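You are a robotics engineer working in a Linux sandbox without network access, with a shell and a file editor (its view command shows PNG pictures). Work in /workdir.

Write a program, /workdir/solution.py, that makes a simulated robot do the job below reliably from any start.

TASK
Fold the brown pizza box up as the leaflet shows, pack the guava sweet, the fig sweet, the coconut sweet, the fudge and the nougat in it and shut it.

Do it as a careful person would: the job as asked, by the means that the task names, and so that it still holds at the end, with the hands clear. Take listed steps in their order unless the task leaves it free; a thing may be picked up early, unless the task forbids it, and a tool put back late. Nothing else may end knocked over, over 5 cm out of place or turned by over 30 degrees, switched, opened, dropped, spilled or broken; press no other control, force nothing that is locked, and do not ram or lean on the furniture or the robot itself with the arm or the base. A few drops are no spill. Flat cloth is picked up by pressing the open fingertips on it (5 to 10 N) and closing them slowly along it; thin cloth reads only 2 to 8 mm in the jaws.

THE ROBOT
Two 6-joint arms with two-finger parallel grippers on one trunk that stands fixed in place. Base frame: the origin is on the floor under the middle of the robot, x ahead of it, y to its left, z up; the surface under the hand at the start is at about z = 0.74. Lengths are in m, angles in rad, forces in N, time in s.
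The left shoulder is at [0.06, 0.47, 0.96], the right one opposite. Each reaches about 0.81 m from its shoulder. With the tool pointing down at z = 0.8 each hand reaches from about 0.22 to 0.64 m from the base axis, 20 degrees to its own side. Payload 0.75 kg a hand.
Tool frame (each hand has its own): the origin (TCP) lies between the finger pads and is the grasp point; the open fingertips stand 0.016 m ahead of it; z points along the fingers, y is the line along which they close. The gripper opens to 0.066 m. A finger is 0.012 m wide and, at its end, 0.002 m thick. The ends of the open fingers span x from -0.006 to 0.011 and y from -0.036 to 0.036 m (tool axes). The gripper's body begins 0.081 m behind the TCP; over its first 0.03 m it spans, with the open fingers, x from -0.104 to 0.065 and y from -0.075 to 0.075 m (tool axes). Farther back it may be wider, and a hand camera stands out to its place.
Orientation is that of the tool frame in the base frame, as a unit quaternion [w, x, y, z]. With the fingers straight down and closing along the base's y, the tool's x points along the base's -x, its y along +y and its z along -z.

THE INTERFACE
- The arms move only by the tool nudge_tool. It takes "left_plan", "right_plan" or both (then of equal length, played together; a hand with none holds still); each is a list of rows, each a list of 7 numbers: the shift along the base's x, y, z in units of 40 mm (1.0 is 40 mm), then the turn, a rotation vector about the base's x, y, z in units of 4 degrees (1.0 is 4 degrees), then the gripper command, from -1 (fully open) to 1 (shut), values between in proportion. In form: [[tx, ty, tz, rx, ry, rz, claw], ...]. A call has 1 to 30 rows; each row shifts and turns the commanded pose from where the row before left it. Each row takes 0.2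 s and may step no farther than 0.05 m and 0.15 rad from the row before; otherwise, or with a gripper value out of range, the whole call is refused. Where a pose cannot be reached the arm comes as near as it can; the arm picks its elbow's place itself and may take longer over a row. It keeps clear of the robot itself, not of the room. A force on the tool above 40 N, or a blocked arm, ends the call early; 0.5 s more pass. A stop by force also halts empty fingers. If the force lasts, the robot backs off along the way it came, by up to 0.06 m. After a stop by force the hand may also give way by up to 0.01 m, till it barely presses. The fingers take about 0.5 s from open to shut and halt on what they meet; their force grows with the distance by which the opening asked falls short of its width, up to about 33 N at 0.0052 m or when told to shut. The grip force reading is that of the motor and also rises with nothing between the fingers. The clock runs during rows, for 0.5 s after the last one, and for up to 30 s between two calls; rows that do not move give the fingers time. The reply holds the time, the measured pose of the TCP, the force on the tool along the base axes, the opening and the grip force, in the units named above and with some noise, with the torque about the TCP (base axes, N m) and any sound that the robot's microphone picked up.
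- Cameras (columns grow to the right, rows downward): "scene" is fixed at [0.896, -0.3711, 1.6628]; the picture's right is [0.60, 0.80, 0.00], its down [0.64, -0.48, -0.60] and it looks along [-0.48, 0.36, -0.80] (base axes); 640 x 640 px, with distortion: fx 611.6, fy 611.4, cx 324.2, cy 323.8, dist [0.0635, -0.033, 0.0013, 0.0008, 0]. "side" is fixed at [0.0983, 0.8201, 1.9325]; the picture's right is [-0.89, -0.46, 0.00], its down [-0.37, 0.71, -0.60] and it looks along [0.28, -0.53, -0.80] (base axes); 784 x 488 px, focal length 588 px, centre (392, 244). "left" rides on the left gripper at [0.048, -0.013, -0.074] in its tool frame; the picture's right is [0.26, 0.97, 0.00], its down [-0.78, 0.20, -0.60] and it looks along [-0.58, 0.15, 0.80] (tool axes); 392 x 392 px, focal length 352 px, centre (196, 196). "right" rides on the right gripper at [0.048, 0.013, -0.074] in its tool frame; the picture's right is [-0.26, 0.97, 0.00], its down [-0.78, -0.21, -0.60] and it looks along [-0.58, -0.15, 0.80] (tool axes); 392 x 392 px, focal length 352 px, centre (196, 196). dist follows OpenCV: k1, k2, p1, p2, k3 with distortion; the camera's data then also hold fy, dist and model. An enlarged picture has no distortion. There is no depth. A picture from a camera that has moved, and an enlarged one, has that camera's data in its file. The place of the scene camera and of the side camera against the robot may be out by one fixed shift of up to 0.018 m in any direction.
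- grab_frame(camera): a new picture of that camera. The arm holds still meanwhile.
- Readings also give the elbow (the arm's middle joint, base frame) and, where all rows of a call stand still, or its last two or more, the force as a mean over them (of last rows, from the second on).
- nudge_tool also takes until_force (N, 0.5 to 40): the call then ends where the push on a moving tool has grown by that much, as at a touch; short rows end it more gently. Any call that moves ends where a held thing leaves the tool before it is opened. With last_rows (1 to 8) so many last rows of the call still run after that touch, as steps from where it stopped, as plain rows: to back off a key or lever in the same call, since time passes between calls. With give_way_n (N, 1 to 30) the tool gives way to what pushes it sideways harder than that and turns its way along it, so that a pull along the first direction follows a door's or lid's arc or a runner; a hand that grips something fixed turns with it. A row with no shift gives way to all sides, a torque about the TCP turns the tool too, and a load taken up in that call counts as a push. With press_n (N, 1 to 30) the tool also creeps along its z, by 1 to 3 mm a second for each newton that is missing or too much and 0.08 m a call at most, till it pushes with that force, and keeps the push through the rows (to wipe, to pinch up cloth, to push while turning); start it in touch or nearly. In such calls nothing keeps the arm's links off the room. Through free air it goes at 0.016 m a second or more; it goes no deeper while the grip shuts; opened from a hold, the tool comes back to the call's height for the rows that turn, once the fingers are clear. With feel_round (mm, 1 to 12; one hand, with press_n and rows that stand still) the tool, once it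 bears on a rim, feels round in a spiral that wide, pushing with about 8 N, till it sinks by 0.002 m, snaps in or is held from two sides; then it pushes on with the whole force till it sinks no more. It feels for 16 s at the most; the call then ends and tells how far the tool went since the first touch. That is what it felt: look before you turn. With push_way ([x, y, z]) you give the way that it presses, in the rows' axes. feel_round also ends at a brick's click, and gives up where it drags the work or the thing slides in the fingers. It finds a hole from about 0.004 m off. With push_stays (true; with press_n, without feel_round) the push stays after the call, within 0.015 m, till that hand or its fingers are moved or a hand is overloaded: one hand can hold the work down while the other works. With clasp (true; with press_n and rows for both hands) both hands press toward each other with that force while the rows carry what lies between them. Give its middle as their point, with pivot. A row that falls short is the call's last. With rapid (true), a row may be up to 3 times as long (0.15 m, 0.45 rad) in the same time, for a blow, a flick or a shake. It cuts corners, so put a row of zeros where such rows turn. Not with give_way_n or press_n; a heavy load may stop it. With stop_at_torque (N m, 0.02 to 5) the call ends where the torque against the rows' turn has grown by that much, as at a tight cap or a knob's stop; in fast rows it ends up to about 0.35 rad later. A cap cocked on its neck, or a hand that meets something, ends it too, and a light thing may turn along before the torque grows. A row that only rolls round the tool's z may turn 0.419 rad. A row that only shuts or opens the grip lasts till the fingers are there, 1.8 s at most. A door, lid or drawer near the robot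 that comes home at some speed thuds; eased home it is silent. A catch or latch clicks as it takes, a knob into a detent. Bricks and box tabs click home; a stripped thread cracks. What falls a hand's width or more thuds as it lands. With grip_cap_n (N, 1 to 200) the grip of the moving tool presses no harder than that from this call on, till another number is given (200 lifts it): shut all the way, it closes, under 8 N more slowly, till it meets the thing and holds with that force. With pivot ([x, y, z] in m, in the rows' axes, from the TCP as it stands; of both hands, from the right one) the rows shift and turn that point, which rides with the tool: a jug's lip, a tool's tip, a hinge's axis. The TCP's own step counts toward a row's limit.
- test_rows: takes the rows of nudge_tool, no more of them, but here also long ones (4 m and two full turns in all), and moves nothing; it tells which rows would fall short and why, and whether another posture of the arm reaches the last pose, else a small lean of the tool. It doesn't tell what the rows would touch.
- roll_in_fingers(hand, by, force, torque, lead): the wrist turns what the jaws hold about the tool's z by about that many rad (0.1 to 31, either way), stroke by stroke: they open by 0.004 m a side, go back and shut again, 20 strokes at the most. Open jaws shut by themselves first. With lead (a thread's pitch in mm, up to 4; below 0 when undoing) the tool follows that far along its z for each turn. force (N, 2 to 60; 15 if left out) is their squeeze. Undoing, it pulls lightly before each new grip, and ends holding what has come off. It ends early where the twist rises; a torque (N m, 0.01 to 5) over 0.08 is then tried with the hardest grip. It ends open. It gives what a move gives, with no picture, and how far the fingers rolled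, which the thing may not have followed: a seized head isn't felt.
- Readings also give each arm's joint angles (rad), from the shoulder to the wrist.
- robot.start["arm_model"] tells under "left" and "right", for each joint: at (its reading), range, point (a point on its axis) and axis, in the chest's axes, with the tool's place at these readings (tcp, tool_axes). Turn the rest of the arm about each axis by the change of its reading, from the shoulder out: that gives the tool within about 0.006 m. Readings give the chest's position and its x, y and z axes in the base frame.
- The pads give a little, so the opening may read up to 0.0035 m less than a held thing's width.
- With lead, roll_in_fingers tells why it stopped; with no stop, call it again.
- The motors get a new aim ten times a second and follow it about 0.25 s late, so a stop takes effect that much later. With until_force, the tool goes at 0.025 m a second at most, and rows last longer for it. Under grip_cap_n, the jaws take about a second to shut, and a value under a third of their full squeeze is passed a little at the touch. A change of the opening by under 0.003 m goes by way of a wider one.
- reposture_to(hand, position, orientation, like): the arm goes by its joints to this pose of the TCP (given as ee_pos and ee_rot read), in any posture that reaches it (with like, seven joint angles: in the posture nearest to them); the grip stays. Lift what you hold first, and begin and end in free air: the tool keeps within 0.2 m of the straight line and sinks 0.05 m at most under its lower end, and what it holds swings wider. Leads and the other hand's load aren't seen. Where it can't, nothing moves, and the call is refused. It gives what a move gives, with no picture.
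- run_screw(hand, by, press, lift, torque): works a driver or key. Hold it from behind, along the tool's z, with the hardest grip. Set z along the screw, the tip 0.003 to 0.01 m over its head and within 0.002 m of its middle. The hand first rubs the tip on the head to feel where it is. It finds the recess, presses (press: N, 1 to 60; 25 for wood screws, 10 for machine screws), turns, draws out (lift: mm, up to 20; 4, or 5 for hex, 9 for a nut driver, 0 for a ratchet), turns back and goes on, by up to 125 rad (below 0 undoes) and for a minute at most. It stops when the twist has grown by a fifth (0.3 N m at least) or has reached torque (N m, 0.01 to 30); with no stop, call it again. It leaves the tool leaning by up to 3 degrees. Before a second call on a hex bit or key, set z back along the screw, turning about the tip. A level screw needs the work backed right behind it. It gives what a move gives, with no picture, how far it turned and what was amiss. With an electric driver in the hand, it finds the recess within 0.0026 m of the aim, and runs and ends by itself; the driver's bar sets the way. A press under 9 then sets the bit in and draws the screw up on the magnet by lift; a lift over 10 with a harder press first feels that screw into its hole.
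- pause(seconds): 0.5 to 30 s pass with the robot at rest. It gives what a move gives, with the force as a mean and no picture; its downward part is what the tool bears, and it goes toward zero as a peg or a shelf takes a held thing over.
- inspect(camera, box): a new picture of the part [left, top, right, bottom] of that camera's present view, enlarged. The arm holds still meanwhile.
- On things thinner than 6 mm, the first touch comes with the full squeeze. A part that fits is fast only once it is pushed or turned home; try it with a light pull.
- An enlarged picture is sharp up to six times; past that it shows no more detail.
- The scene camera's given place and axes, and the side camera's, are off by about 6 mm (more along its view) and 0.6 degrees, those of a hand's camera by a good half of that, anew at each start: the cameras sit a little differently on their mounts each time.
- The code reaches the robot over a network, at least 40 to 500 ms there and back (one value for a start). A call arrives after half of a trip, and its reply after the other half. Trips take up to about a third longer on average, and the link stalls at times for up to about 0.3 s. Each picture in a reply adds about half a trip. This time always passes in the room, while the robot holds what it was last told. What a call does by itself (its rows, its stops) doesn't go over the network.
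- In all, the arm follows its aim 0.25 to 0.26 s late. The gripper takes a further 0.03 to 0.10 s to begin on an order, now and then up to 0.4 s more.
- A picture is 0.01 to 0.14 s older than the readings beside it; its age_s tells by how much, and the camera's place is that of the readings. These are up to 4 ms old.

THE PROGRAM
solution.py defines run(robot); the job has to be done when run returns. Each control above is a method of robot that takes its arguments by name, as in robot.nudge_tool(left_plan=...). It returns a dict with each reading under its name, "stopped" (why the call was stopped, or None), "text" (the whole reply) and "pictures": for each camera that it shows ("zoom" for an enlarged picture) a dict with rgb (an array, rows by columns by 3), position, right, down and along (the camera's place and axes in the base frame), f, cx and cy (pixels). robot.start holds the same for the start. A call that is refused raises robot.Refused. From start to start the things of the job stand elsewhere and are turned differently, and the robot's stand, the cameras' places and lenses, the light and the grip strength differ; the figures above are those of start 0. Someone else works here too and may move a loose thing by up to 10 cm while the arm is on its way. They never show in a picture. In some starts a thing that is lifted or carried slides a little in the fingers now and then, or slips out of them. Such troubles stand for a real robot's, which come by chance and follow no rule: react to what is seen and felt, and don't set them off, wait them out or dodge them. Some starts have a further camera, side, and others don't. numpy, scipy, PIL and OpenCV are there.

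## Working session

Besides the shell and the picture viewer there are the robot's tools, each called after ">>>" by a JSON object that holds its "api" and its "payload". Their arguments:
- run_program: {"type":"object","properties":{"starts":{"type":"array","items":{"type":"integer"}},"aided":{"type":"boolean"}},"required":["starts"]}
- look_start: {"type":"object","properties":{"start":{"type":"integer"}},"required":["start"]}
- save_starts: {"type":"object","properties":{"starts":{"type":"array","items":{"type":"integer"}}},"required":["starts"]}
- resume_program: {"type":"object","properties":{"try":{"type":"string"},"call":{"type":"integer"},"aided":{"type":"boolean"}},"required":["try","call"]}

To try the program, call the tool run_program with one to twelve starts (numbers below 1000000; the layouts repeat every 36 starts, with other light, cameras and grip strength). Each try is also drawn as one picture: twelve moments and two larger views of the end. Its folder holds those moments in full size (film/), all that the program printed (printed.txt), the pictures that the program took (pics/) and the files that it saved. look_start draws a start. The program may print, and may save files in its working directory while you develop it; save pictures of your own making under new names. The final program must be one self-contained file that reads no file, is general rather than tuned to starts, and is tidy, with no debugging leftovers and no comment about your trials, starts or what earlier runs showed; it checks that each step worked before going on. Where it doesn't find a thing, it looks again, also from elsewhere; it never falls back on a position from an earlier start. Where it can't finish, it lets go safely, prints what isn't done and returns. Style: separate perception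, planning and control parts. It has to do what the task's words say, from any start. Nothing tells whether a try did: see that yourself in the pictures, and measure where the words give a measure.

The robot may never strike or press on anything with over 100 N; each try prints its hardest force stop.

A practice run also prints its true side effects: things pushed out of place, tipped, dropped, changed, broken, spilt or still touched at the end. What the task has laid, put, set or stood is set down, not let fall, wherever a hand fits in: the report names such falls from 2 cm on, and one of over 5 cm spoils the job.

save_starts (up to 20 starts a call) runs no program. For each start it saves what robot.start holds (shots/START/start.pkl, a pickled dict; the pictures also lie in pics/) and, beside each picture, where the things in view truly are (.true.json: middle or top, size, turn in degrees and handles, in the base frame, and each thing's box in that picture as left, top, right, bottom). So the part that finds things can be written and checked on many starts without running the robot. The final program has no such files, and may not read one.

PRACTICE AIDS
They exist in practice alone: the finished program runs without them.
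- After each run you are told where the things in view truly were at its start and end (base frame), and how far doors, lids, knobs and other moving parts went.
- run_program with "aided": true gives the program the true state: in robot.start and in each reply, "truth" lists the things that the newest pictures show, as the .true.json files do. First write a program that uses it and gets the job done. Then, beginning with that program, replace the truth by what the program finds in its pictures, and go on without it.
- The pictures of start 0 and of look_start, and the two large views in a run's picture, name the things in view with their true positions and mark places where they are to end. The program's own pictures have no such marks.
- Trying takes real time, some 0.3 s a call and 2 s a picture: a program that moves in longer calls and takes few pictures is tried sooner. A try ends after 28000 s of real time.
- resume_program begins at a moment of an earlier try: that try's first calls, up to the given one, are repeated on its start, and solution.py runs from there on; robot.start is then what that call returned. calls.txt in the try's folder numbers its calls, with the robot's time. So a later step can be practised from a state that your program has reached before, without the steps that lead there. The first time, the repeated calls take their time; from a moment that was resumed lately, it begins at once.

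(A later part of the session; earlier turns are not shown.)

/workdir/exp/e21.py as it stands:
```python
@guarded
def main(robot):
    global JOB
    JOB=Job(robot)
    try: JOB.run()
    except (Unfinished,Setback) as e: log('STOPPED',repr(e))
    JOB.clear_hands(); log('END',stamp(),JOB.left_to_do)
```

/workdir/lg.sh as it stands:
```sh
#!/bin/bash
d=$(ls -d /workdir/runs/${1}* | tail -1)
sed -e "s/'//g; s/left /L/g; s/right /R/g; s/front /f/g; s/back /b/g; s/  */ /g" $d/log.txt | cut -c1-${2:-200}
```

>>> {"api": "run_program", "payload": {"starts": [66,36,58,45,48,65], "aided": true}}

```text
start 66: the program ran to its end; ended at 949 s after 432 calls; force stops 1, the hardest at 40 N; side effects: none; picture: runs/033_start66/film.png
truly, at the start (base frame, m): brown pizza box middle [0.34, 0.019, 0.741], turned -178.0 degrees; guava sweet middle [0.309, 0.355, 0.753], turned -172.0 degrees; brown pizza box inside top [0.34, 0.017, 0.743], turned -178.0 degrees; fig sweet middle [0.333, 0.448, 0.754], turned -75.0 degrees; coconut sweet middle [0.545, 0.314, 0.751], turned -12.0 degrees; fudge middle [0.355, -0.457, 0.752], turned -75.0 degrees; nougat middle [0.451, -0.381, 0.752], turned -135.0 degrees; brown pizza box inner wall middle [0.335, 0.194, 0.741], turned to 0.0 degrees (shut 90.0, open 0.0); brown pizza box left front ear middle [0.452, 0.144, 0.741], turned to -0.0 degrees (shut 90.0, open 0.0); brown pizza box wall top middle [0.336, 0.167, 0.741], turned to -0.0 degrees (shut 90.0, open 0.0); brown pizza box front wall middle [0.337, 0.14, 0.741], turned to -0.0 degrees (shut 90.0, open 0.0); brown pizza box right back ear middle [0.228, -0.104, 0.741], turned to 0.0 degrees (shut 90.0, open 0.0); brown pizza box back wall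 middle [0.343, -0.102, 0.741], turned to -0.0 degrees (shut 90.0, open 0.0); brown pizza box right side middle [0.224, 0.016, 0.741], turned to 0.0 degrees (shut 90.0, open 0.0); brown pizza box right lid wing middle [0.241, -0.223, 0.741], turned to 0.0 degrees (shut 90.0, open 0.0); brown pizza box lid middle [0.346, -0.217, 0.741], turned to 0.0 degrees (shut 90.0, open 0.0)
truly, at the end (base frame, m): brown pizza box middle [0.358, 0.211, 0.741], turned 145.0 degrees; guava sweet middle [0.435, 0.394, 0.753], turned 179.0 degrees; brown pizza box inside top [0.357, 0.21, 0.743], turned 145.0 degrees; fig sweet middle [0.333, 0.448, 0.754], turned -75.0 degrees; coconut sweet middle [0.435, 0.514, 0.751], turned -1.0 degrees; fudge middle [0.355, -0.457, 0.752], turned -75.0 degrees; nougat middle [0.415, -0.547, 0.752], turned 179.0 degrees; brown pizza box inner wall middle [0.426, 0.31, 0.801], turned to 75.6 degrees (shut 90.0, open 0.0); brown pizza box right front ear middle [0.359, 0.326, 0.767], turned to 86.0 degrees (shut 90.0, open 0.0); brown pizza box wall top middle [0.432, 0.32, 0.779], turned to 3.4 degrees (shut 90.0, open 0.0); brown pizza box front wall middle [0.422, 0.304, 0.759], turned to 47.1 degrees (shut 90.0, open 0.0); brown pizza box right side middle [0.281, 0.264, 0.766], turned to 87.6 degrees (shut 90.0, open 0.0); brown pizza box left front ear middle [0.463, 0.254, 0.766], turned to 86.2 degrees (shut 90.0, open 0.0); brown pizza box right back ear middle [0.25, 0.17, 0.767], turned to 86.9 degrees (shut 90.0, open 0.0); brown pizza box left side middle [0.433, 0.159, 0.766], turned to 88.7 degrees (shut 90.0, open 0.0); brown pizza box left back ear middle [0.357, 0.094, 0.766], turned to 82.2 degrees (shut 90.0, open 0.0)
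truly, parts that move: brown pizza box inner wall turns from 90 (shut) to 0 (open) degrees: 0 at the start, 0 to 138.7 on the way, 75.6 at the end; brown pizza box left front ear turns from 90 (shut) to 0 (open) degrees: -0 at the start, -74.3 to 164.9 on the way, 86.2 at the end; brown pizza box wall top turns from 90 (shut) to 0 (open) degrees: -0 at the start, -0 to 14.6 on the way, 3.4 at the end; brown pizza box front wall turns from 90 (shut) to 0 (open) degrees: -0 at the start, -0.2 to 90 on the way, 47.1 at the end; brown pizza box right back ear turns from 90 (shut) to 0 (open) degrees: 0 at the start, -41.4 to 163.5 on the way, 86.9 at the end; brown pizza box back wall turns from 90 (shut) to 0 (open) degrees: -0 at the start, -0.1 to 5.7 on the way, 1.8 at the end; brown pizza box right side turns from 90 (shut) to 0 (open) degrees: 0 at the start, 0 to 150 on the way, 87.6 at the end; brown pizza box right lid wing turns from 90 (shut) to 0 (open) degrees: 0 at the start, 0 to 1.1 on the way, 1 at the end

start 36: the program ran to its end; ended at 1790 s after 866 calls; force stops 0; side effects: none; picture: runs/033_start36/film.png
truly, at the start (base frame, m): brown pizza box middle [0.454, 0.057, 0.741], turned -173.0 degrees; guava sweet middle [0.345, 0.392, 0.753], turned -28.0 degrees; brown pizza box inside top [0.454, 0.055, 0.743], turned -173.0 degrees; fig sweet middle [0.481, 0.362, 0.754], turned 159.0 degrees; coconut sweet middle [0.449, 0.479, 0.751], turned -16.0 degrees; fudge middle [0.399, -0.388, 0.752], turned -64.0 degrees; nougat middle [0.537, -0.393, 0.752], turned 78.0 degrees; brown pizza box inner wall middle [0.433, 0.231, 0.741], turned to 0.0 degrees (shut 90.0, open 0.0); brown pizza box wall top middle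 [0.436, 0.204, 0.741], turned to -0.0 degrees (shut 90.0, open 0.0); brown pizza box left front ear middle [0.554, 0.193, 0.741], turned to -0.0 degrees (shut 90.0, open 0.0); brown pizza box front wall middle [0.439, 0.177, 0.741], turned to -0.0 degrees (shut 90.0, open 0.0); brown pizza box right back ear middle [0.354, -0.076, 0.741], turned to 0.0 degrees (shut 90.0, open 0.0); brown pizza box right side middle [0.339, 0.043, 0.741], turned to 0.0 degrees (shut 90.0, open 0.0); brown pizza box right lid wing middle [0.378, -0.194, 0.741], turned to 0.0 degrees (shut 90.0, open 0.0); brown pizza box right front ear middle [0.324, 0.164, 0.741], turned to -0.0 degrees (shut 90.0, open 0.0); brown pizza box back wall middle [0.469, -0.063, 0.741], turned to -0.0 degrees (shut 90.0, open 0.0)
truly, at the end (base frame, m): brown pizza box middle [0.37, 0.058, 0.742], turned 179.0 degrees; guava sweet middle [0.345, 0.392, 0.753], turned -28.0 degrees; brown pizza box inside top [0.37, 0.057, 0.743], turned 179.0 degrees; fig sweet middle [0.481, 0.362, 0.754], turned 159.0 degrees; coconut sweet middle [0.449, 0.479, 0.751], turned -16.0 degrees; fudge middle [0.426, -0.447, 0.752], turned 1.0 degrees; nougat middle [0.537, -0.393, 0.752], turned 78.0 degrees; brown pizza box lid flap middle [0.365, -0.289, 0.742], turned to 0.4 degrees (shut 90.0, open 0.0); brown pizza box wall top middle [0.371, 0.152, 0.79], turned to 87.3 degrees (shut 90.0, open 0.0); brown pizza box lid middle [0.367, -0.178, 0.741], turned to 0.1 degrees (shut 90.0, open 0.0); brown pizza box right lid wing middle [0.261, -0.18, 0.742], turned to 0.7 degrees (shut 90.0, open 0.0); brown pizza box right front ear middle [0.308, 0.153, 0.766], turned to 89.6 degrees (shut 90.0, open 0.0); brown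 pizza box front wall middle [0.371, 0.155, 0.766], turned to 89.4 degrees (shut 90.0, open 0.0); brown pizza box inner wall middle [0.371, 0.148, 0.766], turned to 91.8 degrees (shut 90.0, open 0.0); brown pizza box left lid wing middle [0.472, -0.182, 0.742], turned to 0.2 degrees (shut 90.0, open 0.0); brown pizza box left front ear middle [0.433, 0.151, 0.765], turned to 89.6 degrees (shut 90.0, open 0.0)
truly, parts that move: brown pizza box inner wall turns from 90 (shut) to 0 (open) degrees: 0 at the start, 0 to 109.4 on the way, 91.8 at the end; brown pizza box wall top turns from 90 (shut) to 0 (open) degrees: -0 at the start, -0 to 97 on the way, 87.3 at the end; brown pizza box left front ear turns from 90 (shut) to 0 (open) degrees: -0 at the start, -76 to 166.8 on the way, 89.6 at the end; brown pizza box front wall turns from 90 (shut) to 0 (open) degrees: -0 at the start, -0.2 to 90.7 on the way, 89.4 at the end; brown pizza box right back ear turns from 90 (shut) to 0 (open) degrees: 0 at the start, -51.9 to 165.7 on the way, 90.2 at the end; brown pizza box right side turns from 90 (shut) to 0 (open) degrees: 0 at the start, 0 to 152.5 on the way, 89.4 at the end; brown pizza box right lid wing turns from 90 (shut) to 0 (open) degrees: 0 at the start, 0 to 0.7 on the way, 0.7 at the end; brown pizza box right front ear turns from 90 (shut) to 0 (open) degrees: -0 at the start, -51.9 to 163.8 on the way, 89.6 at the end

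start 58: the program ran to its end; ended at 1075 s after 538 calls; force stops 0; side effects: none; picture: runs/033_start58/film.png
truly, at the start (base frame, m): brown pizza box middle [0.456, -0.03, 0.741], turned -1.0 degrees; guava sweet middle [0.456, 0.425, 0.753], turned 20.0 degrees; brown pizza box inside top [0.456, -0.029, 0.743], turned -1.0 degrees; fig sweet middle [0.546, 0.395, 0.754], turned -4.0 degrees; coconut sweet middle [0.667, 0.387, 0.751], turned -156.0 degrees; fudge middle [0.468, -0.298, 0.752], turned -172.0 degrees; nougat middle [0.333, -0.395, 0.752], turned 121.0 degrees; brown pizza box left lid wing middle [0.355, 0.211, 0.741], turned to 0.0 degrees (shut 90.0, open 0.0); brown pizza box lid middle [0.461, 0.206, 0.741], turned to 0.0 degrees (shut 90.0, open 0.0); brown pizza box left back ear middle [0.343, 0.092, 0.741], turned to 0.0 degrees (shut 90.0, open 0.0); brown pizza box left side middle [0.34, -0.028, 0.741], turned to 0.0 degrees (shut 90.0, open 0.0); brown pizza box left front ear middle [0.338, -0.15, 0.741], turned to -0.0 degrees (shut 90.0, open 0.0); brown pizza box back wall middle [0.458, 0.091, 0.741], turned to -0.0 degrees (shut 90.0, open 0.0); brown pizza box front wall middle [0.453, -0.151, 0.741], turned to -0.0 degrees (shut 90.0, open 0.0); brown pizza box lid flap middle [0.463, 0.317, 0.741], turned to 0.0 degrees (shut 90.0, open 0.0); brown pizza box wall top middle [0.453, -0.178, 0.741], turned to -0.0 degrees (shut 90.0, open 0.0)
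truly, at the end (base frame, m): brown pizza box middle [0.383, -0.011, 0.741], turned -1.0 degrees; guava sweet middle [0.345, 0.043, 0.756], turned -1.0 degrees; brown pizza box inside top [0.384, -0.01, 0.743], turned -1.0 degrees; fig sweet middle [0.428, 0.041, 0.757], turned -2.0 degrees; coconut sweet middle [0.388, -0.005, 0.754], turned -3.0 degrees; fudge middle [0.424, -0.055, 0.755], turned 178.0 degrees; nougat middle [0.36, -0.038, 0.755], turned 177.0 degrees; brown pizza box wall top middle [0.381, -0.105, 0.79], turned to 86.5 degrees (shut 90.0, open 0.0); brown pizza box front wall middle [0.381, -0.108, 0.766], turned to 89.4 degrees (shut 90.0, open 0.0); brown pizza box left front ear middle [0.319, -0.103, 0.765], turned to 89.6 degrees (shut 90.0, open 0.0); brown pizza box inner wall middle [0.381, -0.101, 0.766], turned to 92.6 degrees (shut 90.0, open 0.0); brown pizza box lid flap middle [0.381, -0.097, 0.763], turned to 85.2 degrees (shut 90.0, open 0.0); brown pizza box right front ear middle [0.443, -0.106, 0.765], turned to 89.6 degrees (shut 90.0, open 0.0); brown pizza box left back ear middle [0.321, 0.084, 0.765], turned to 89.4 degrees (shut 90.0, open 0.0); brown pizza box back wall middle [0.386, 0.086, 0.766], turned to 87.5 degrees (shut 90.0, open 0.0); brown pizza box right back ear middle [0.45, 0.08, 0.765], turned to 89.5 degrees (shut 90.0, open 0.0)
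truly, parts that move: brown pizza box left lid wing turns from 90 (shut) to 0 (open) degrees: 0 at the start, 0 to 167 on the way, 96.3 at the end; brown pizza box lid turns from 90 (shut) to 0 (open) degrees: 0 at the start, -1.2 to 94.5 on the way, 94.5 at the end; brown pizza box left back ear turns from 90 (shut) to 0 (open) degrees: 0 at the start, -55.4 to 161.9 on the way, 89.4 at the end; brown pizza box left side turns from 90 (shut) to 0 (open) degrees: 0 at the start, 0 to 153.8 on the way, 89.8 at the end; brown pizza box left front ear turns from 90 (shut) to 0 (open) degrees: -0 at the start, -55.5 to 164.4 on the way, 89.6 at the end; brown pizza box back wall turns from 90 (shut) to 0 (open) degrees: -0 at the start, -0.5 to 90.3 on the way, 87.5 at the end; brown pizza box front wall turns from 90 (shut) to 0 (open) degrees: -0 at the start, -0.2 to 90.6 on the way, 89.4 at the end; brown pizza box lid flap turns from 90 (shut) to 0 (open) degrees: 0 at the start, 0 to 111.1 on the way, 85.2 at the end

start 45: the program ran to its end; ended at 1154 s after 547 calls; force stops 1, the hardest at 40 N; side effects: none; picture: runs/033_start45/film.png
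truly, at the start (base frame, m): brown pizza box middle [0.433, 0.09, 0.741], turned 175.0 degrees; guava sweet middle [0.379, 0.387, 0.753], turned -56.0 degrees; brown pizza box inside top [0.433, 0.088, 0.743], turned 175.0 degrees; fig sweet middle [0.539, 0.345, 0.754], turned -34.0 degrees; coconut sweet middle [0.48, 0.498, 0.751], turned 0.0 degrees; fudge middle [0.36, -0.462, 0.752], turned 131.0 degrees; nougat middle [0.744, -0.282, 0.752], turned -173.0 degrees; brown pizza box inner wall middle [0.448, 0.264, 0.741], turned to 0.0 degrees (shut 90.0, open 0.0); brown pizza box wall top middle [0.446, 0.238, 0.741], turned to -0.0 degrees (shut 90.0, open 0.0); brown pizza box front wall middle [0.444, 0.21, 0.741], turned to -0.0 degrees (shut 90.0, open 0.0); brown pizza box right front ear middle [0.329, 0.222, 0.741], turned to -0.0 degrees (shut 90.0, open 0.0); brown pizza box left front ear middle [0.559, 0.202, 0.741], turned to -0.0 degrees (shut 90.0, open 0.0); brown pizza box right back ear middle [0.307, -0.019, 0.741], turned to 0.0 degrees (shut 90.0, open 0.0); brown pizza box right lid wing middle [0.306, -0.139, 0.741], turned to 0.0 degrees (shut 90.0, open 0.0); brown pizza box lid middle [0.412, -0.145, 0.741], turned to 0.0 degrees (shut 90.0, open 0.0); brown pizza box back wall middle [0.422, -0.03, 0.741], turned to -0.0 degrees (shut 90.0, open 0.0)
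truly, at the end (base frame, m): brown pizza box middle [0.382, 0.212, 0.741], turned 139.0 degrees; guava sweet middle [0.432, 0.398, 0.753], turned 0.0 degrees; brown pizza box inside top [0.381, 0.211, 0.743], turned 139.0 degrees; fig sweet middle [0.55, 0.397, 0.754], turned 0.0 degrees; coconut sweet middle [0.48, 0.498, 0.751], turned 0.0 degrees; fudge middle [0.36, -0.462, 0.752], turned 131.0 degrees; nougat middle [0.744, -0.282, 0.752], turned -173.0 degrees; brown pizza box right front ear middle [0.398, 0.323, 0.765], turned to 89.1 degrees (shut 90.0, open 0.0); brown pizza box inner wall middle [0.466, 0.307, 0.8], turned to 71.2 degrees (shut 90.0, open 0.0); brown pizza box right side middle [0.314, 0.272, 0.766], turned to 90.6 degrees (shut 90.0, open 0.0); brown pizza box wall top middle [0.471, 0.313, 0.776], turned to 1.9 degrees (shut 90.0, open 0.0); brown pizza box front wall middle [0.458, 0.298, 0.758], turned to 42.6 degrees (shut 90.0, open 0.0); brown pizza box left front ear middle [0.491, 0.241, 0.765], turned to 88.6 degrees (shut 90.0, open 0.0); brown pizza box right back ear middle [0.272, 0.184, 0.765], turned to 89.4 degrees (shut 90.0, open 0.0); brown pizza box left side middle [0.451, 0.151, 0.766], turned to 91.1 degrees (shut 90.0, open 0.0); brown pizza box back wall middle [0.302, 0.121, 0.743], turned to 4.7 degrees (shut 90.0, open 0.0)
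truly, parts that move: brown pizza box inner wall turns from 90 (shut) to 0 (open) degrees: 0 at the start, 0 to 139.6 on the way, 71.2 at the end; brown pizza box wall top turns from 90 (shut) to 0 (open) degrees: -0 at the start, -0 to 14.7 on the way, 1.9 at the end; brown pizza box front wall turns from 90 (shut) to 0 (open) degrees: -0 at the start, -0.2 to 90.3 on the way, 42.6 at the end; brown pizza box right front ear turns from 90 (shut) to 0 (open) degrees: -0 at the start, -61.4 to 167.4 on the way, 89.1 at the end; brown pizza box left front ear turns from 90 (shut) to 0 (open) degrees: -0 at the start, -71.3 to 163.5 on the way, 88.6 at the end; brown pizza box right back ear turns from 90 (shut) to 0 (open) degrees: 0 at the start, -61.4 to 168.8 on the way, 89.4 at the end; brown pizza box right lid wing turns from 90 (shut) to 0 (open) degrees: 0 at the start, 0 to 0.4 on the way, 0.3 at the end; brown pizza box lid turns from 90 (shut) to 0 (open) degrees: 0 at the start, -1.9 to 0.1 on the way, -1.6 at the end

start 48: the program ran to its end; ended at 421 s after 174 calls; force stops 0; side effects: none; picture: runs/033_start48/film.png
truly, at the start (base frame, m): brown pizza box middle [0.461, -0.008, 0.741], turned -177.0 degrees; guava sweet middle [0.67, 0.332, 0.753], turned -75.0 degrees; brown pizza box inside top [0.461, -0.009, 0.743], turned -177.0 degrees; fig sweet middle [0.471, 0.33, 0.754], turned 63.0 degrees; coconut sweet middle [0.389, 0.312, 0.751], turned 83.0 degrees; fudge middle [0.598, -0.496, 0.752], turned -13.0 degrees; nougat middle [0.712, -0.437, 0.752], turned 106.0 degrees; brown pizza box right front ear middle [0.34, 0.109, 0.741], turned to -0.0 degrees (shut 90.0, open 0.0); brown pizza box right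 back ear middle [0.352, -0.134, 0.741], turned to 0.0 degrees (shut 90.0, open 0.0); brown pizza box inner wall middle [0.452, 0.167, 0.741], turned to 0.0 degrees (shut 90.0, open 0.0); brown pizza box wall top middle [0.454, 0.14, 0.741], turned to -0.0 degrees (shut 90.0, open 0.0); brown pizza box front wall middle [0.455, 0.113, 0.741], turned to -0.0 degrees (shut 90.0, open 0.0); brown pizza box right lid wing middle [0.368, -0.252, 0.741], turned to 0.0 degrees (shut 90.0, open 0.0); brown pizza box right side middle [0.346, -0.014, 0.741], turned to 0.0 degrees (shut 90.0, open 0.0); brown pizza box back wall middle [0.467, -0.128, 0.741], turned to -0.0 degrees (shut 90.0, open 0.0); brown pizza box lid middle [0.473, -0.244, 0.741], turned to 0.0 degrees (shut 90.0, open 0.0)
truly, at the end (base frame, m): brown pizza box middle [0.388, 0.047, 0.741], turned -180.0 degrees; guava sweet middle [0.67, 0.332, 0.753], turned -75.0 degrees; brown pizza box inside top [0.388, 0.045, 0.743], turned -180.0 degrees; fig sweet middle [0.471, 0.33, 0.754], turned 63.0 degrees; coconut sweet middle [0.389, 0.312, 0.751], turned 83.0 degrees; fudge middle [0.598, -0.496, 0.752], turned -13.0 degrees; nougat middle [0.712, -0.437, 0.752], turned 106.0 degrees; brown pizza box lid flap middle [0.389, -0.3, 0.742], turned to 0.4 degrees (shut 90.0, open 0.0); brown pizza box inner wall middle [0.387, 0.222, 0.742], turned to -0.0 degrees (shut 90.0, open 0.0); brown pizza box right lid wing middle [0.283, -0.193, 0.742], turned to 0.3 degrees (shut 90.0, open 0.0); brown pizza box wall top middle [0.387, 0.195, 0.742], turned to -0.0 degrees (shut 90.0, open 0.0); brown pizza box right front ear middle [0.28, 0.163, 0.767], turned to -36.8 degrees (shut 90.0, open 0.0);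 brown pizza box lid middle [0.389, -0.189, 0.742], turned to -0.0 degrees (shut 90.0, open 0.0); brown pizza box front wall middle [0.387, 0.168, 0.742], turned to 0.2 degrees (shut 90.0, open 0.0); brown pizza box left lid wing middle [0.495, -0.192, 0.742], turned to 0.4 degrees (shut 90.0, open 0.0); brown pizza box left front ear middle [0.497, 0.163, 0.766], turned to -40.3 degrees (shut 90.0, open 0.0)
truly, parts that move: brown pizza box right front ear turns from 90 (shut) to 0 (open) degrees: -0 at the start, -66.8 to 0.1 on the way, -36.8 at the end; brown pizza box right back ear turns from 90 (shut) to 0 (open) degrees: 0 at the start, -66.8 to 0.2 on the way, -36.9 at the end; brown pizza box inner wall turns from 90 (shut) to 0 (open) degrees: 0 at the start, 0 to 0 on the way, -0 at the end; brown pizza box wall top turns from 90 (shut) to 0 (open) degrees: -0 at the start, -0 to -0 on the way, -0 at the end; brown pizza box front wall turns from 90 (shut) to 0 (open) degrees: -0 at the start, -0 to 0.2 on the way, 0.2 at the end; brown pizza box right lid wing turns from 90 (shut) to 0 (open) degrees: 0 at the start, 0 to 0.4 on the way, 0.3 at the end; brown pizza box right side turns from 90 (shut) to 0 (open) degrees: 0 at the start, 0 to 156.9 on the way, 93.7 at the end; brown pizza box back wall turns from 90 (shut) to 0 (open) degrees: -0 at the start, -0 to 0.2 on the way, 0.1 at the end

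start 65: the program ran to its end; ended at 1715 s after 949 calls; force stops 6, the hardest at 61 N; side effects: none; picture: runs/033_start65/film.png
truly, at the start (base frame, m): brown pizza box middle [0.364, 0.017, 0.741], turned 174.0 degrees; guava sweet middle [0.215, 0.201, 0.753], turned 159.0 degrees; brown pizza box inside top [0.363, 0.015, 0.743], turned 174.0 degrees; fig sweet middle [0.331, 0.358, 0.754], turned -143.0 degrees; coconut sweet middle [0.417, 0.28, 0.751], turned 22.0 degrees; fudge middle [0.42, -0.453, 0.752], turned -155.0 degrees; nougat middle [0.323, -0.451, 0.752], turned 59.0 degrees; brown pizza box back wall middle [0.35, -0.103, 0.741], turned to -0.0 degrees (shut 90.0, open 0.0); brown pizza box lid middle [0.337, -0.218, 0.741], turned to 0.0 degrees (shut 90.0, open 0.0); brown pizza box left back ear middle [0.465, -0.116, 0.741], turned to 0.0 degrees (shut 90.0, open 0.0); brown pizza box left lid wing middle [0.442, -0.233, 0.741], turned to 0.0 degrees (shut 90.0, open 0.0); leaflet middle [0.614, -0.143, 0.873], turned -93.0 degrees; brown pizza box right lid wing middle [0.232, -0.209, 0.741], turned to 0.0 degrees (shut 90.0, open 0.0); brown pizza box right back ear middle [0.235, -0.09, 0.741], turned to 0.0 degrees (shut 90.0, open 0.0); brown pizza box lid flap middle [0.325, -0.328, 0.741], turned to 0.0 degrees (shut 90.0, open 0.0); brown pizza box left side middle [0.479, 0.004, 0.741], turned to 0.0 degrees (shut 90.0, open 0.0)
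truly, at the end (base frame, m): brown pizza box middle [0.341, 0.178, 0.741], turned 156.0 degrees; brown pizza box inside top [0.34, 0.177, 0.743], turned 156.0 degrees; fig sweet middle [0.33, 0.398, 0.754], turned -180.0 degrees; coconut sweet middle [0.422, 0.429, 0.751], turned 0.0 degrees; fudge middle [0.42, -0.453, 0.752], turned -155.0 degrees; nougat middle [0.323, -0.451, 0.752], turned 59.0 degrees; brown pizza box inner wall middle [0.389, 0.287, 0.802], turned to 75.0 degrees (shut 90.0, open 0.0); brown pizza box wall top middle [0.394, 0.298, 0.78], turned to 2.6 degrees (shut 90.0, open 0.0); brown pizza box right front ear middle [0.321, 0.291, 0.767], turned to 87.2 degrees (shut 90.0, open 0.0); brown pizza box front wall middle [0.387, 0.281, 0.759], turned to 47.9 degrees (shut 90.0, open 0.0); brown pizza box right side middle [0.256, 0.216, 0.766], turned to 87.4 degrees (shut 90.0, open 0.0); brown pizza box left front ear middle [0.437, 0.238, 0.767], turned to 88.9 degrees (shut 90.0, open 0.0); brown pizza box left side middle [0.425, 0.14, 0.766], turned to 86.6 degrees (shut 90.0, open 0.0); brown pizza box right back ear middle [0.242, 0.119, 0.767], turned to 88.1 degrees (shut 90.0, open 0.0); brown pizza box lid flap middle [0.199, -0.138, 0.757], turned to 0.7 degrees (shut 90.0, open 0.0); brown pizza box left lid wing middle [0.339, -0.083, 0.751], turned to 0.3 degrees (shut 90.0, open 0.0)
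truly, parts that move: brown pizza box back wall turns from 90 (shut) to 0 (open) degrees: -0 at the start, -0.1 to 4 on the way, 1 at the end; brown pizza box lid turns from 90 (shut) to 0 (open) degrees: 0 at the start, -1.7 to 0.1 on the way, -1.2 at the end; brown pizza box left back ear turns from 90 (shut) to 0 (open) degrees: 0 at the start, -73.4 to 165.3 on the way, 74.2 at the end; brown pizza box left lid wing turns from 90 (shut) to 0 (open) degrees: 0 at the start, 0 to 0.6 on the way, 0.3 at the end; brown pizza box right lid wing turns from 90 (shut) to 0 (open) degrees: 0 at the start, 0 to 1.1 on the way, 1.1 at the end; brown pizza box right back ear turns from 90 (shut) to 0 (open) degrees: 0 at the start, -37.8 to 164.2 on the way, 88.1 at the end; brown pizza box lid flap turns from 90 (shut) to 0 (open) degrees: 0 at the start, 0 to 0.7 on the way, 0.7 at the end; brown pizza box left side turns from 90 (shut) to 0 (open) degrees: 0 at the start, 0 to 159.4 on the way, 86.6 at the end
```

```bash
cd /workdir; ./lg.sh 033_start58 130 | grep -v MARK | tail -62
```

```text
 ov #229 t482 at 376,-50,0 err -0,1,-1 sh0.62 
 look LLW 22(19)
 ov #253 t536 at 373,-52,-2 err 1,1,-0 sh0.64 LLW 104(97)
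 look LF 19(12)
 ov #276 t584 at 372,-48,-3 err 0,3,-1 sh0.67 LF 57(58)
 drag to at 374,-20,-0 err -1,-3,0
 ov #284 t596 at 376,-14,-1 err 1,3,-1 sh0.64 
 sight #286 t602 gua 459,417,18 h26 err 8,-2,-2 l 1 0 
 put gua 334,37,179 h26 err -0,2,-2 off 2
 sight #300 t628 fig 549,386,176 h28 err 8,-2,0 l 1 0 
 put fig 418,36,179 h28 err 0,-1,-1 off 2
 sight #314 t655 coc 670,375,22 h22 err 8,-6,-2 l 1 15 
 put coc 420,451,3 h22 err 9,0,2 off 1
 sight #330 t682 coc 420,450,1 h22 err 9,-0,0 l 1 0 
 STOP #336 row 11 (Lhand): the held thing Lthe tool; the commanded pose is no
 SETBACK #336 t694 stopped in row 11 (Lhand): the held thing Lthe tool; [pack_one, g, carry, put, go, play, play]
 sight #346 t708 coc 412,350,173 h22 err 6,-1,-2 l 0 0 
 put coc 421,451,89 h22 err 9,-1,-2 off 1
 sight #358 t732 coc 421,451,90 h22 err 9,-1,-1 l 1 0 
 put coc 379,-10,1 h22 err -1,1,1 off 3
 sight #370 t758 fud 459,-303,7 h24 err -4,2,-1 r 1 0 
 put fud 419,-57,179 h24 err 2,2,-1 off 3
 sight #386 t786 nou 324,-399,120 h24 err -4,2,-1 r 1 0 
 put nou 322,-95,177 h32 err -13,-35,-3 off 39
 sight #408 t823 nou 301,-62,89 h24 err -33,-3,89 r 1 0 
 SETBACK #412 t830 a finger stands on the sweet [pack_one, g]
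 sight #419 t839 nou 302,-59,91 h24 err -35,-0,-89 r 1 0 
 SETBACK #422 t844 a finger stands on the sweet [pack_one, g]
 sight #429 t853 nou 301,-61,86 h24 err -39,-7,87 r 1 0 
 SETBACK #433 t860 a finger stands on the sweet [pack_one, g]
 sight #440 t868 nou 302,-61,86 h24 err -42,-9,87 r 1 0 
 SETBACK #444 t875 a finger stands on the sweet [pack_one, g]
 sight #450 t882 nou 301,-61,86 h24 err -45,-12,87 r 1 0 
 SETBACK #453 t888 a finger stands on the sweet [pack_one, g]
 sight #464 t901 nou 302,-29,91 h24 err -48,17,-88 r 1 0 
 SETBACK #466 t905 a finger stands on the sweet [pack_one, g]
 ov #472 t912 at 375,-12,-1 err 0,5,-1 sh0.58 LF 75(58)
 LID seen #483 t937 0/-1/58/97/101 lid@ [228. 41.] at 377,-7,-0 err 2,3,-0 fl75
 ov #483 t937 at 377,-7,-0 err 2,3,-0 sh0.52 BW 16(0) lid 1(-1)
 LID swing #491 t965 0/68/58/97/101 lid@ [ 8. 83.] at 377,-7,-0 err 2,3,-0 fl75
 tuck 492 0/68/58 y-3 [-107. 110.]
 tuck 496 0/74/79 y-4 [-90. 87.]
 tuck 497 85/74/79 y-4 [118. 41.]
 tuck 499 85/74/79 y-3 [104. 38.]
 tuck 500 75/46/79 y-15 [-83. 50.] [100. 39.]
 tuck 501 64/45/79 y-15 [-120. 86.] [109. 58.]
 LID tuck_ #502 t987 64/45/79/97/101 lid@ [ 74. 133.] at 377,-6,-0 err 2,15,-0 fl74
 LID press #507 t999 64/43/79/97/101 lid@ [109. 130.] at 377,-6,-0 err 2,15,-0 fl90
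 LID seen #511 t1004 64/43/60/97/101 lid@ [120. 130.] at 376,-17,-0 err 1,4,-0 fl90
 ov #511 t1004 at 376,-17,-0 err 1,4,-0 sh0.55 BW 50(64) lid 45(43)
 LID swing #518 t1028 64/73/60/96/101 lid@ [10. 84.] at 376,-17,-0 err -3,5,2 fl90
 tuck 519 64/73/60 y-5 [-104. 104.]
 tuck 522 64/74/83 y1 [-83. 87.]
 tuck 523 85/74/82 y1 [118. 41.]
 tuck 525 87/74/85 y1 [107. 37.]
 tuck 526 90/74/96 y0 [-85. 52.] [104. 38.]
 tuck 527 86/74/91 y0 [-120. 85.] [111. 56.]
 LID tuck_ #528 t1048 86/74/91/96/101 lid@ [15. 82.] at 376,-17,-0 err -2,-0,1 fl90
 LID press #533 t1061 86/94/85/96/100 lid@ [ 7. 47.] at 376,-17,-0 err -2,-0,1 fl90
 LID seen #537 t1066 88/94/85/96/100 lid@ [ 4. 47.] at 380,-14,-2 err 2,3,-1 fl90
 ov #537 t1066 at 380,-14,-2 err 2,3,-1 sh0.53 BW 92(88) lid 86(94)
END #538 t1075 [pack the nougat]
```

```bash
cd /workdir; ls; cat S.sh; cat mk.sh; cat lg.sh; wc -l src/*.py exp/dev.py exp/watch.py exp/e21.py
```

```text
S.sh
an1.pkl
an1.py
an2.py
an3.py
an4.py
an5.pkl
an5.py
an6.py
cal30.pkl
cal_005_start21.pkl
cal_005_start30.pkl
devutil.py
exp
fake.py
flatfit.py
kin.py
layouts.pkl
lg.sh
lib.py
mk.sh
pics
runs
shots
solution.py
src
start0
t1.py
t2.py
t3.py
t4.py
t5.py
t6.py
t7.py
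tile.py
v
vis.py
S="src/a_base.py src/b_box.py src/c_vision.py src/d_plan.py src/d_steps.py src/e_control.py src/f_job.py"; D="$S exp/dev.py exp/watch.py"
#!/bin/bash
cat "$@" > /workdir/solution.py; python3 -c "import ast;ast.parse(open('/workdir/solution.py').read())"; date
#!/bin/bash
d=$(ls -d /workdir/runs/${1}* | tail -1)
sed -e "s/'//g; s/left /L/g; s/right /R/g; s/front /f/g; s/back /b/g; s/  */ /g" $d/log.txt | cut -c1-${2:-200}
   105 src/a_base.py
   139 src/b_box.py
   453 src/c_vision.py
   337 src/d_plan.py
   294 src/d_steps.py
   203 src/e_control.py
   450 src/f_job.py
    11 src/g_main.py
    65 exp/dev.py
    80 exp/watch.py
     7 exp/e21.py
  2144 total
```

```bash
cd /workdir; cat src/a_base.py src/b_box.py
```

```text
import re

import numpy as np
import cv2
from scipy import ndimage, optimize
from scipy.spatial.transform import Rotation

MM = 0.001
DEG = np.pi / 180
UP = np.array([0.0, 0.0, 1.0])


def unit(v):
    v = np.asarray(v, float)
    return v / np.linalg.norm(v)


def turn(w):
    """Rotation matrix of a rotation vector."""
    return cv2.Rodrigues(np.asarray(w, float).reshape(3))[0]


def turn_of(R):
    """Rotation vector of a rotation matrix."""
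    return Rotation.from_matrix(R).as_rotvec()


def cross(a, b):
    return np.array([a[1] * b[2] - a[2] * b[1], a[2] * b[0] - a[0] * b[2], a[0] * b[1] - a[1] * b[0]])


def tool_frame(z, y):
    """Tool axes with the fingers along z, closing as nearly along y as they can."""
    z = unit(z)
    y = unit(np.asarray(y, float) - z * (z @ np.asarray(y, float)))
    return np.stack([cross(y, z), y, z], 1)


def from_quat(q):
    return Rotation.from_quat([q[1], q[2], q[3], q[0]]).as_matrix()


def to_quat(R):
    x, y, z, w = Rotation.from_matrix(R).as_quat()
    return [float(w), float(x), float(y), float(z)]


JOINTS = [0, 1, 3, 4, 5, 6]


class Kinematics:
    """The six moving joints of one arm."""

    def __init__(self, model, chest):
        self.at = np.array(model['at'], float)[JOINTS]
        self.limits = np.array(model['range'], float)[JOINTS]
        self.points = np.array(model['point'], float)[JOINTS] + chest
        axes = np.array(model['axis'], float)[JOINTS]
        self.axes = axes / np.linalg.norm(axes, axis=1)[:, None]
        self.tcp = np.array(model['tcp'], float) + chest
        self.tool = Rotation.from_matrix(np.array(model['tool_axes'], float).T).as_matrix()

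    def chain(self, q):
        """TCP, tool axes, and a point and the direction of each joint axis."""
        R, t = np.eye(3), np.zeros(3)
        points, axes = np.empty((6, 3)), np.empty((6, 3))
        for i in range(6):
            points[i], axes[i] = R @ self.points[i] + t, R @ self.axes[i]
            R = R @ turn(self.axes[i] * (q[i] - self.at[i]))
            t = points[i] - R @ self.points[i]
        return R @ self.tcp + t, R @ self.tool, points, axes

    def pose(self, q):
        return self.chain(q)[:2]

    def solve(self, p, R, q):
        """Joint angles near q for a pose, and by how much they miss it."""
        q = np.array(q, float)
        for _ in range(40):
            p0, R0, points, axes = self.chain(q)
            error = np.r_[p - p0, 0.2 * turn_of(R @ R0.T)]
            if error @ error < 1e-11:
                break
            J = np.r_[np.cross(axes, p0 - points).T, 0.2 * axes.T]
            step = np.linalg.solve(J.T @ J + 2e-6 * np.eye(6), J.T @ error)
            q += step * min(1.0, 0.4 / np.abs(step).max())
            q = np.clip(q, self.limits[:, 0], self.limits[:, 1])
        return q, float(np.linalg.norm(error))

    def reach(self, p, R):
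        """The joint angles for a pose with the elbow up and the wrist not flipped, and by how much they miss it."""
        wrist = p - R[:, 2] * 0.2 - self.points[0]
        q = self.at * [0, 1, 1, 0, 1, 0] + [np.arctan2(wrist[1], wrist[0]) * self.axes[0, 2], 0, 0, 0, 0, 0]
        _, level, _, axes = self.chain(q)
        across = R[:, 1] - axes[5] * (R[:, 1] @ axes[5])
        q[5] = np.arctan2(cross(level[:, 1], across) @ axes[5], level[:, 1] @ across)
        return self.solve(p, R, q)

    def weight_torques(self, q):
        """Torques of the arm's own weight about its joints, roughly."""
        p, R, points, axes = self.chain(q)
        masses = ((1, 0.8, (points[1] + points[2]) / 2), (2, 1.0, (points[2] + points[4]) / 2),
                  (5, 1.0, 0.45 * points[4] + 0.55 * p))
        return np.array([sum(-9.8 * m * cross(c - points[j], UP) @ axes[j] for last, m, c in masses if last >= j)
                         for j in range(6)])


# ---------------------------------------------------------------- the box

CARD = 3 * MM
SIDES = {'left': -1, 'right': 1}


def mirrored(half):
    return half + [(-x, y) for x, y in reversed(half)]


def cut_blank():
    """The panels of the flat blank in mm: parent, a point of the crease, the way out from it, outline.

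    The origin is the middle of the floor, y points to the lid."""
    panels = {
        'floor': (None, (0, 0), (0, 0), mirrored([(91.5, -96.5), (91.5, 96.5)])),
        'front wall': ('floor', (0, -96.5), (0, -1), mirrored([(91.5, -96.5), (93, -98), (93, -144.5)])),
        'wall top': ('front wall', (0, -144.5), (0, -1), mirrored([(89.5, -144.5), (89.1, -151.5)])),
        'inner wall': ('wall top', (0, -151.5), (0, -1), mirrored(
            [(89.1, -151.5), (86.5, -196.5), (69, -196.5), (67, -199.5), (34, -199.5), (32, -196.5)])),
        'back wall': ('floor', (0, 96.5), (0, 1), mirrored([(91.5, 96.5), (91.5, 144.5)])),
        'lid': ('back wall', (0, 144.5), (0, 1), mirrored([(87.5, 144.5), (87.5, 327.5)])),
        'lid flap': ('lid', (0, 327.5), (0, 1), mirrored([(81, 327.5), (70, 367)])),
    }
    for name, s in SIDES.items():
        def on_side(outline):
            return [(s * x, y) for x, y in outline]
        wall = name + ' side'
        panels[wall] = ('floor', (s * 91.5, 0), (s, 0), on_side([(91.5, -93), (139.5, -93), (139.5, 93), (91.5, 93)]))
        panels[name + ' front ear'] = (wall, (s * 116, -93), (0, -1), on_side(
            [(94.6, -93), (94.6, -152.3), (127.7, -152.3), (137.8, -132), (137.8, -93)]))
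        panels[name + ' back ear'] = (wall, (s * 116, 93), (0, 1), on_side(
            [(94.6, 93), (94.6, 147.5), (127.5, 147.5), (137.7, 128.5), (137.7, 93)]))
        panels[name + ' lid wing'] = ('lid', (s * 87.5, 240), (s, 0), on_side(
            [(87.5, 149.2), (96, 150.7), (103.8, 156.3), (111.7, 165.3), (119.5, 177.3), (127.2, 193.5), (127.2, 303.8),
             (87.5, 320)]))
    return panels


PANELS = cut_blank()
NAMES = list(PANELS)
SLOTS = [[(s * 32.3, -91.6), (s * 68.5, -91.6), (s * 68.5, -87.4), (s * 32.3, -87.4)] for s in (-1, 1)]


class Sheet:
    """Which panel lies where on the flat blank, and points along the panels' cut edges and creases."""

    CORNER, CELL = np.array([-0.16, -0.22]), 0.4 * MM

    def __init__(self):
        self.map = np.full((1520, 800), 255, np.uint8)
        shapes = [(i, PANELS[name][3], i) for i, name in enumerate(NAMES)] + [(0, slot, 255) for slot in SLOTS]
        for _, outline, label in shapes:
            cells = (np.array(outline) * MM - self.CORNER) / self.CELL
            cv2.fillPoly(self.map, [np.round(cells * 16).astype(np.int32)], label, shift=4)
        rows = []
        for i, outline, _ in shapes:
            corners = np.array(outline) * MM
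            for a, b in zip(corners, np.roll(corners, -1, 0)):
                count = int(np.linalg.norm(b - a) / 0.004)
                along = unit(b - a)
                for point in a + np.outer((np.arange(count) + 0.5) / max(count, 1), b - a):
                    for out in (np.array([along[1], -along[0]]), np.array([-along[1], along[0]])):
                        beyond = self.panel_at(point + out * MM)
                        if self.panel_at(point - out * MM) == i and beyond != i:
                            rows.append([i, i if beyond == 255 else beyond, *point, 0, *out, 0])
        rows = np.array(rows)
        self.owner, self.neighbour = rows[:, :2].T.astype(int)
        self.points, self.outward = rows[:, 2:5], rows[:, 5:8]

    def panel_at(self, xy):
        cell = np.clip(np.nan_to_num((xy - self.CORNER) / self.CELL + 0.5), 0, (799, 1519)).astype(int)
        return self.map[cell[..., 1], cell[..., 0]]


SHEET = Sheet()


class Box:
    """Where the box lies and how far each crease is bent."""

    def __init__(self, x, y, z, yaw):
        self.values = dict(x=x, y=y, z=z, yaw=yaw, **dict.fromkeys(NAMES[1:], 0.0))

    def __getitem__(self, name):
        return self.values[name]

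    def changed(self, values):
        other = Box(0, 0, 0, 0)
        other.values = {**self.values, **values}
        return other

    def way(self, x, y, z):
        """A direction in the box's axes as one in the base frame."""
        return turn(UP * self['yaw']) @ np.array([x, y, z], float)

    def point(self, x, y, z):
        """A place in the box's axes (mm, z above the table) as one in the base frame."""
        return np.array([self['x'], self['y'], self['z']]) + self.way(x, y, z) * MM

    def local(self, p):
        return (p - self.point(0, 0, 0)) @ turn(UP * self['yaw']) / MM

    def frames(self):
        """For each panel the turn and shift that take its place on the flat blank to the base frame."""
        frames = {'floor': (turn(UP * self['yaw']), self.point(0, 0, 0) + UP * CARD / 2)}
        for name in NAMES[1:]:
            parent, crease, out, _ = PANELS[name]
            R, t = frames[parent]
            bend = turn(np.array([out[1], -out[0], 0]) * self[name])
            crease = np.array([*crease, 0]) * MM
            frames[name] = (R @ bend, t + R @ (crease - bend @ crease))
        return np.array([f[0] for f in frames.values()]), np.array([f[1] for f in frames.values()])

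    def place(self, owner, points):
        R, t = self.frames()
        return np.einsum('nij,nj->ni', R[owner], points) + t[owner]

    def sheets(self):
        """The corners of each panel in the base frame."""
        return [np.pad(np.array(PANELS[name][3]) * MM, ((0, 0), (0, 1))) @ R.T + t for name, R, t in zip(NAMES, *self.frames())]

    def distances(self, points):
        """How far these points lie from the card, for those that face a panel."""
        R, t = self.frames()
        local = (points - t[:, None]) @ R
        facing = SHEET.panel_at(local[..., :2]) == np.arange(len(NAMES))[:, None]
        return np.where(facing, np.abs(local[..., 2]) - CARD / 2, np.inf).min(0)

    def hits(self, eye, targets):
        """For each panel and target: where the ray from the eye meets the panel (1 is at the target), or inf."""
        R, t = self.frames()
        start = np.einsum('pij,pi->pj', R, eye - t)
        ways = (targets - eye) @ R
        reach = -start[:, 2:] / np.where(np.abs(ways[..., 2]) < 1e-9, 1e-9, ways[..., 2])
        met = SHEET.panel_at(start[:, None, :2] + reach[..., None] * ways[..., :2]) == np.arange(len(NAMES))[:, None]
        return np.where(met & (reach > 0), reach, np.inf)
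```

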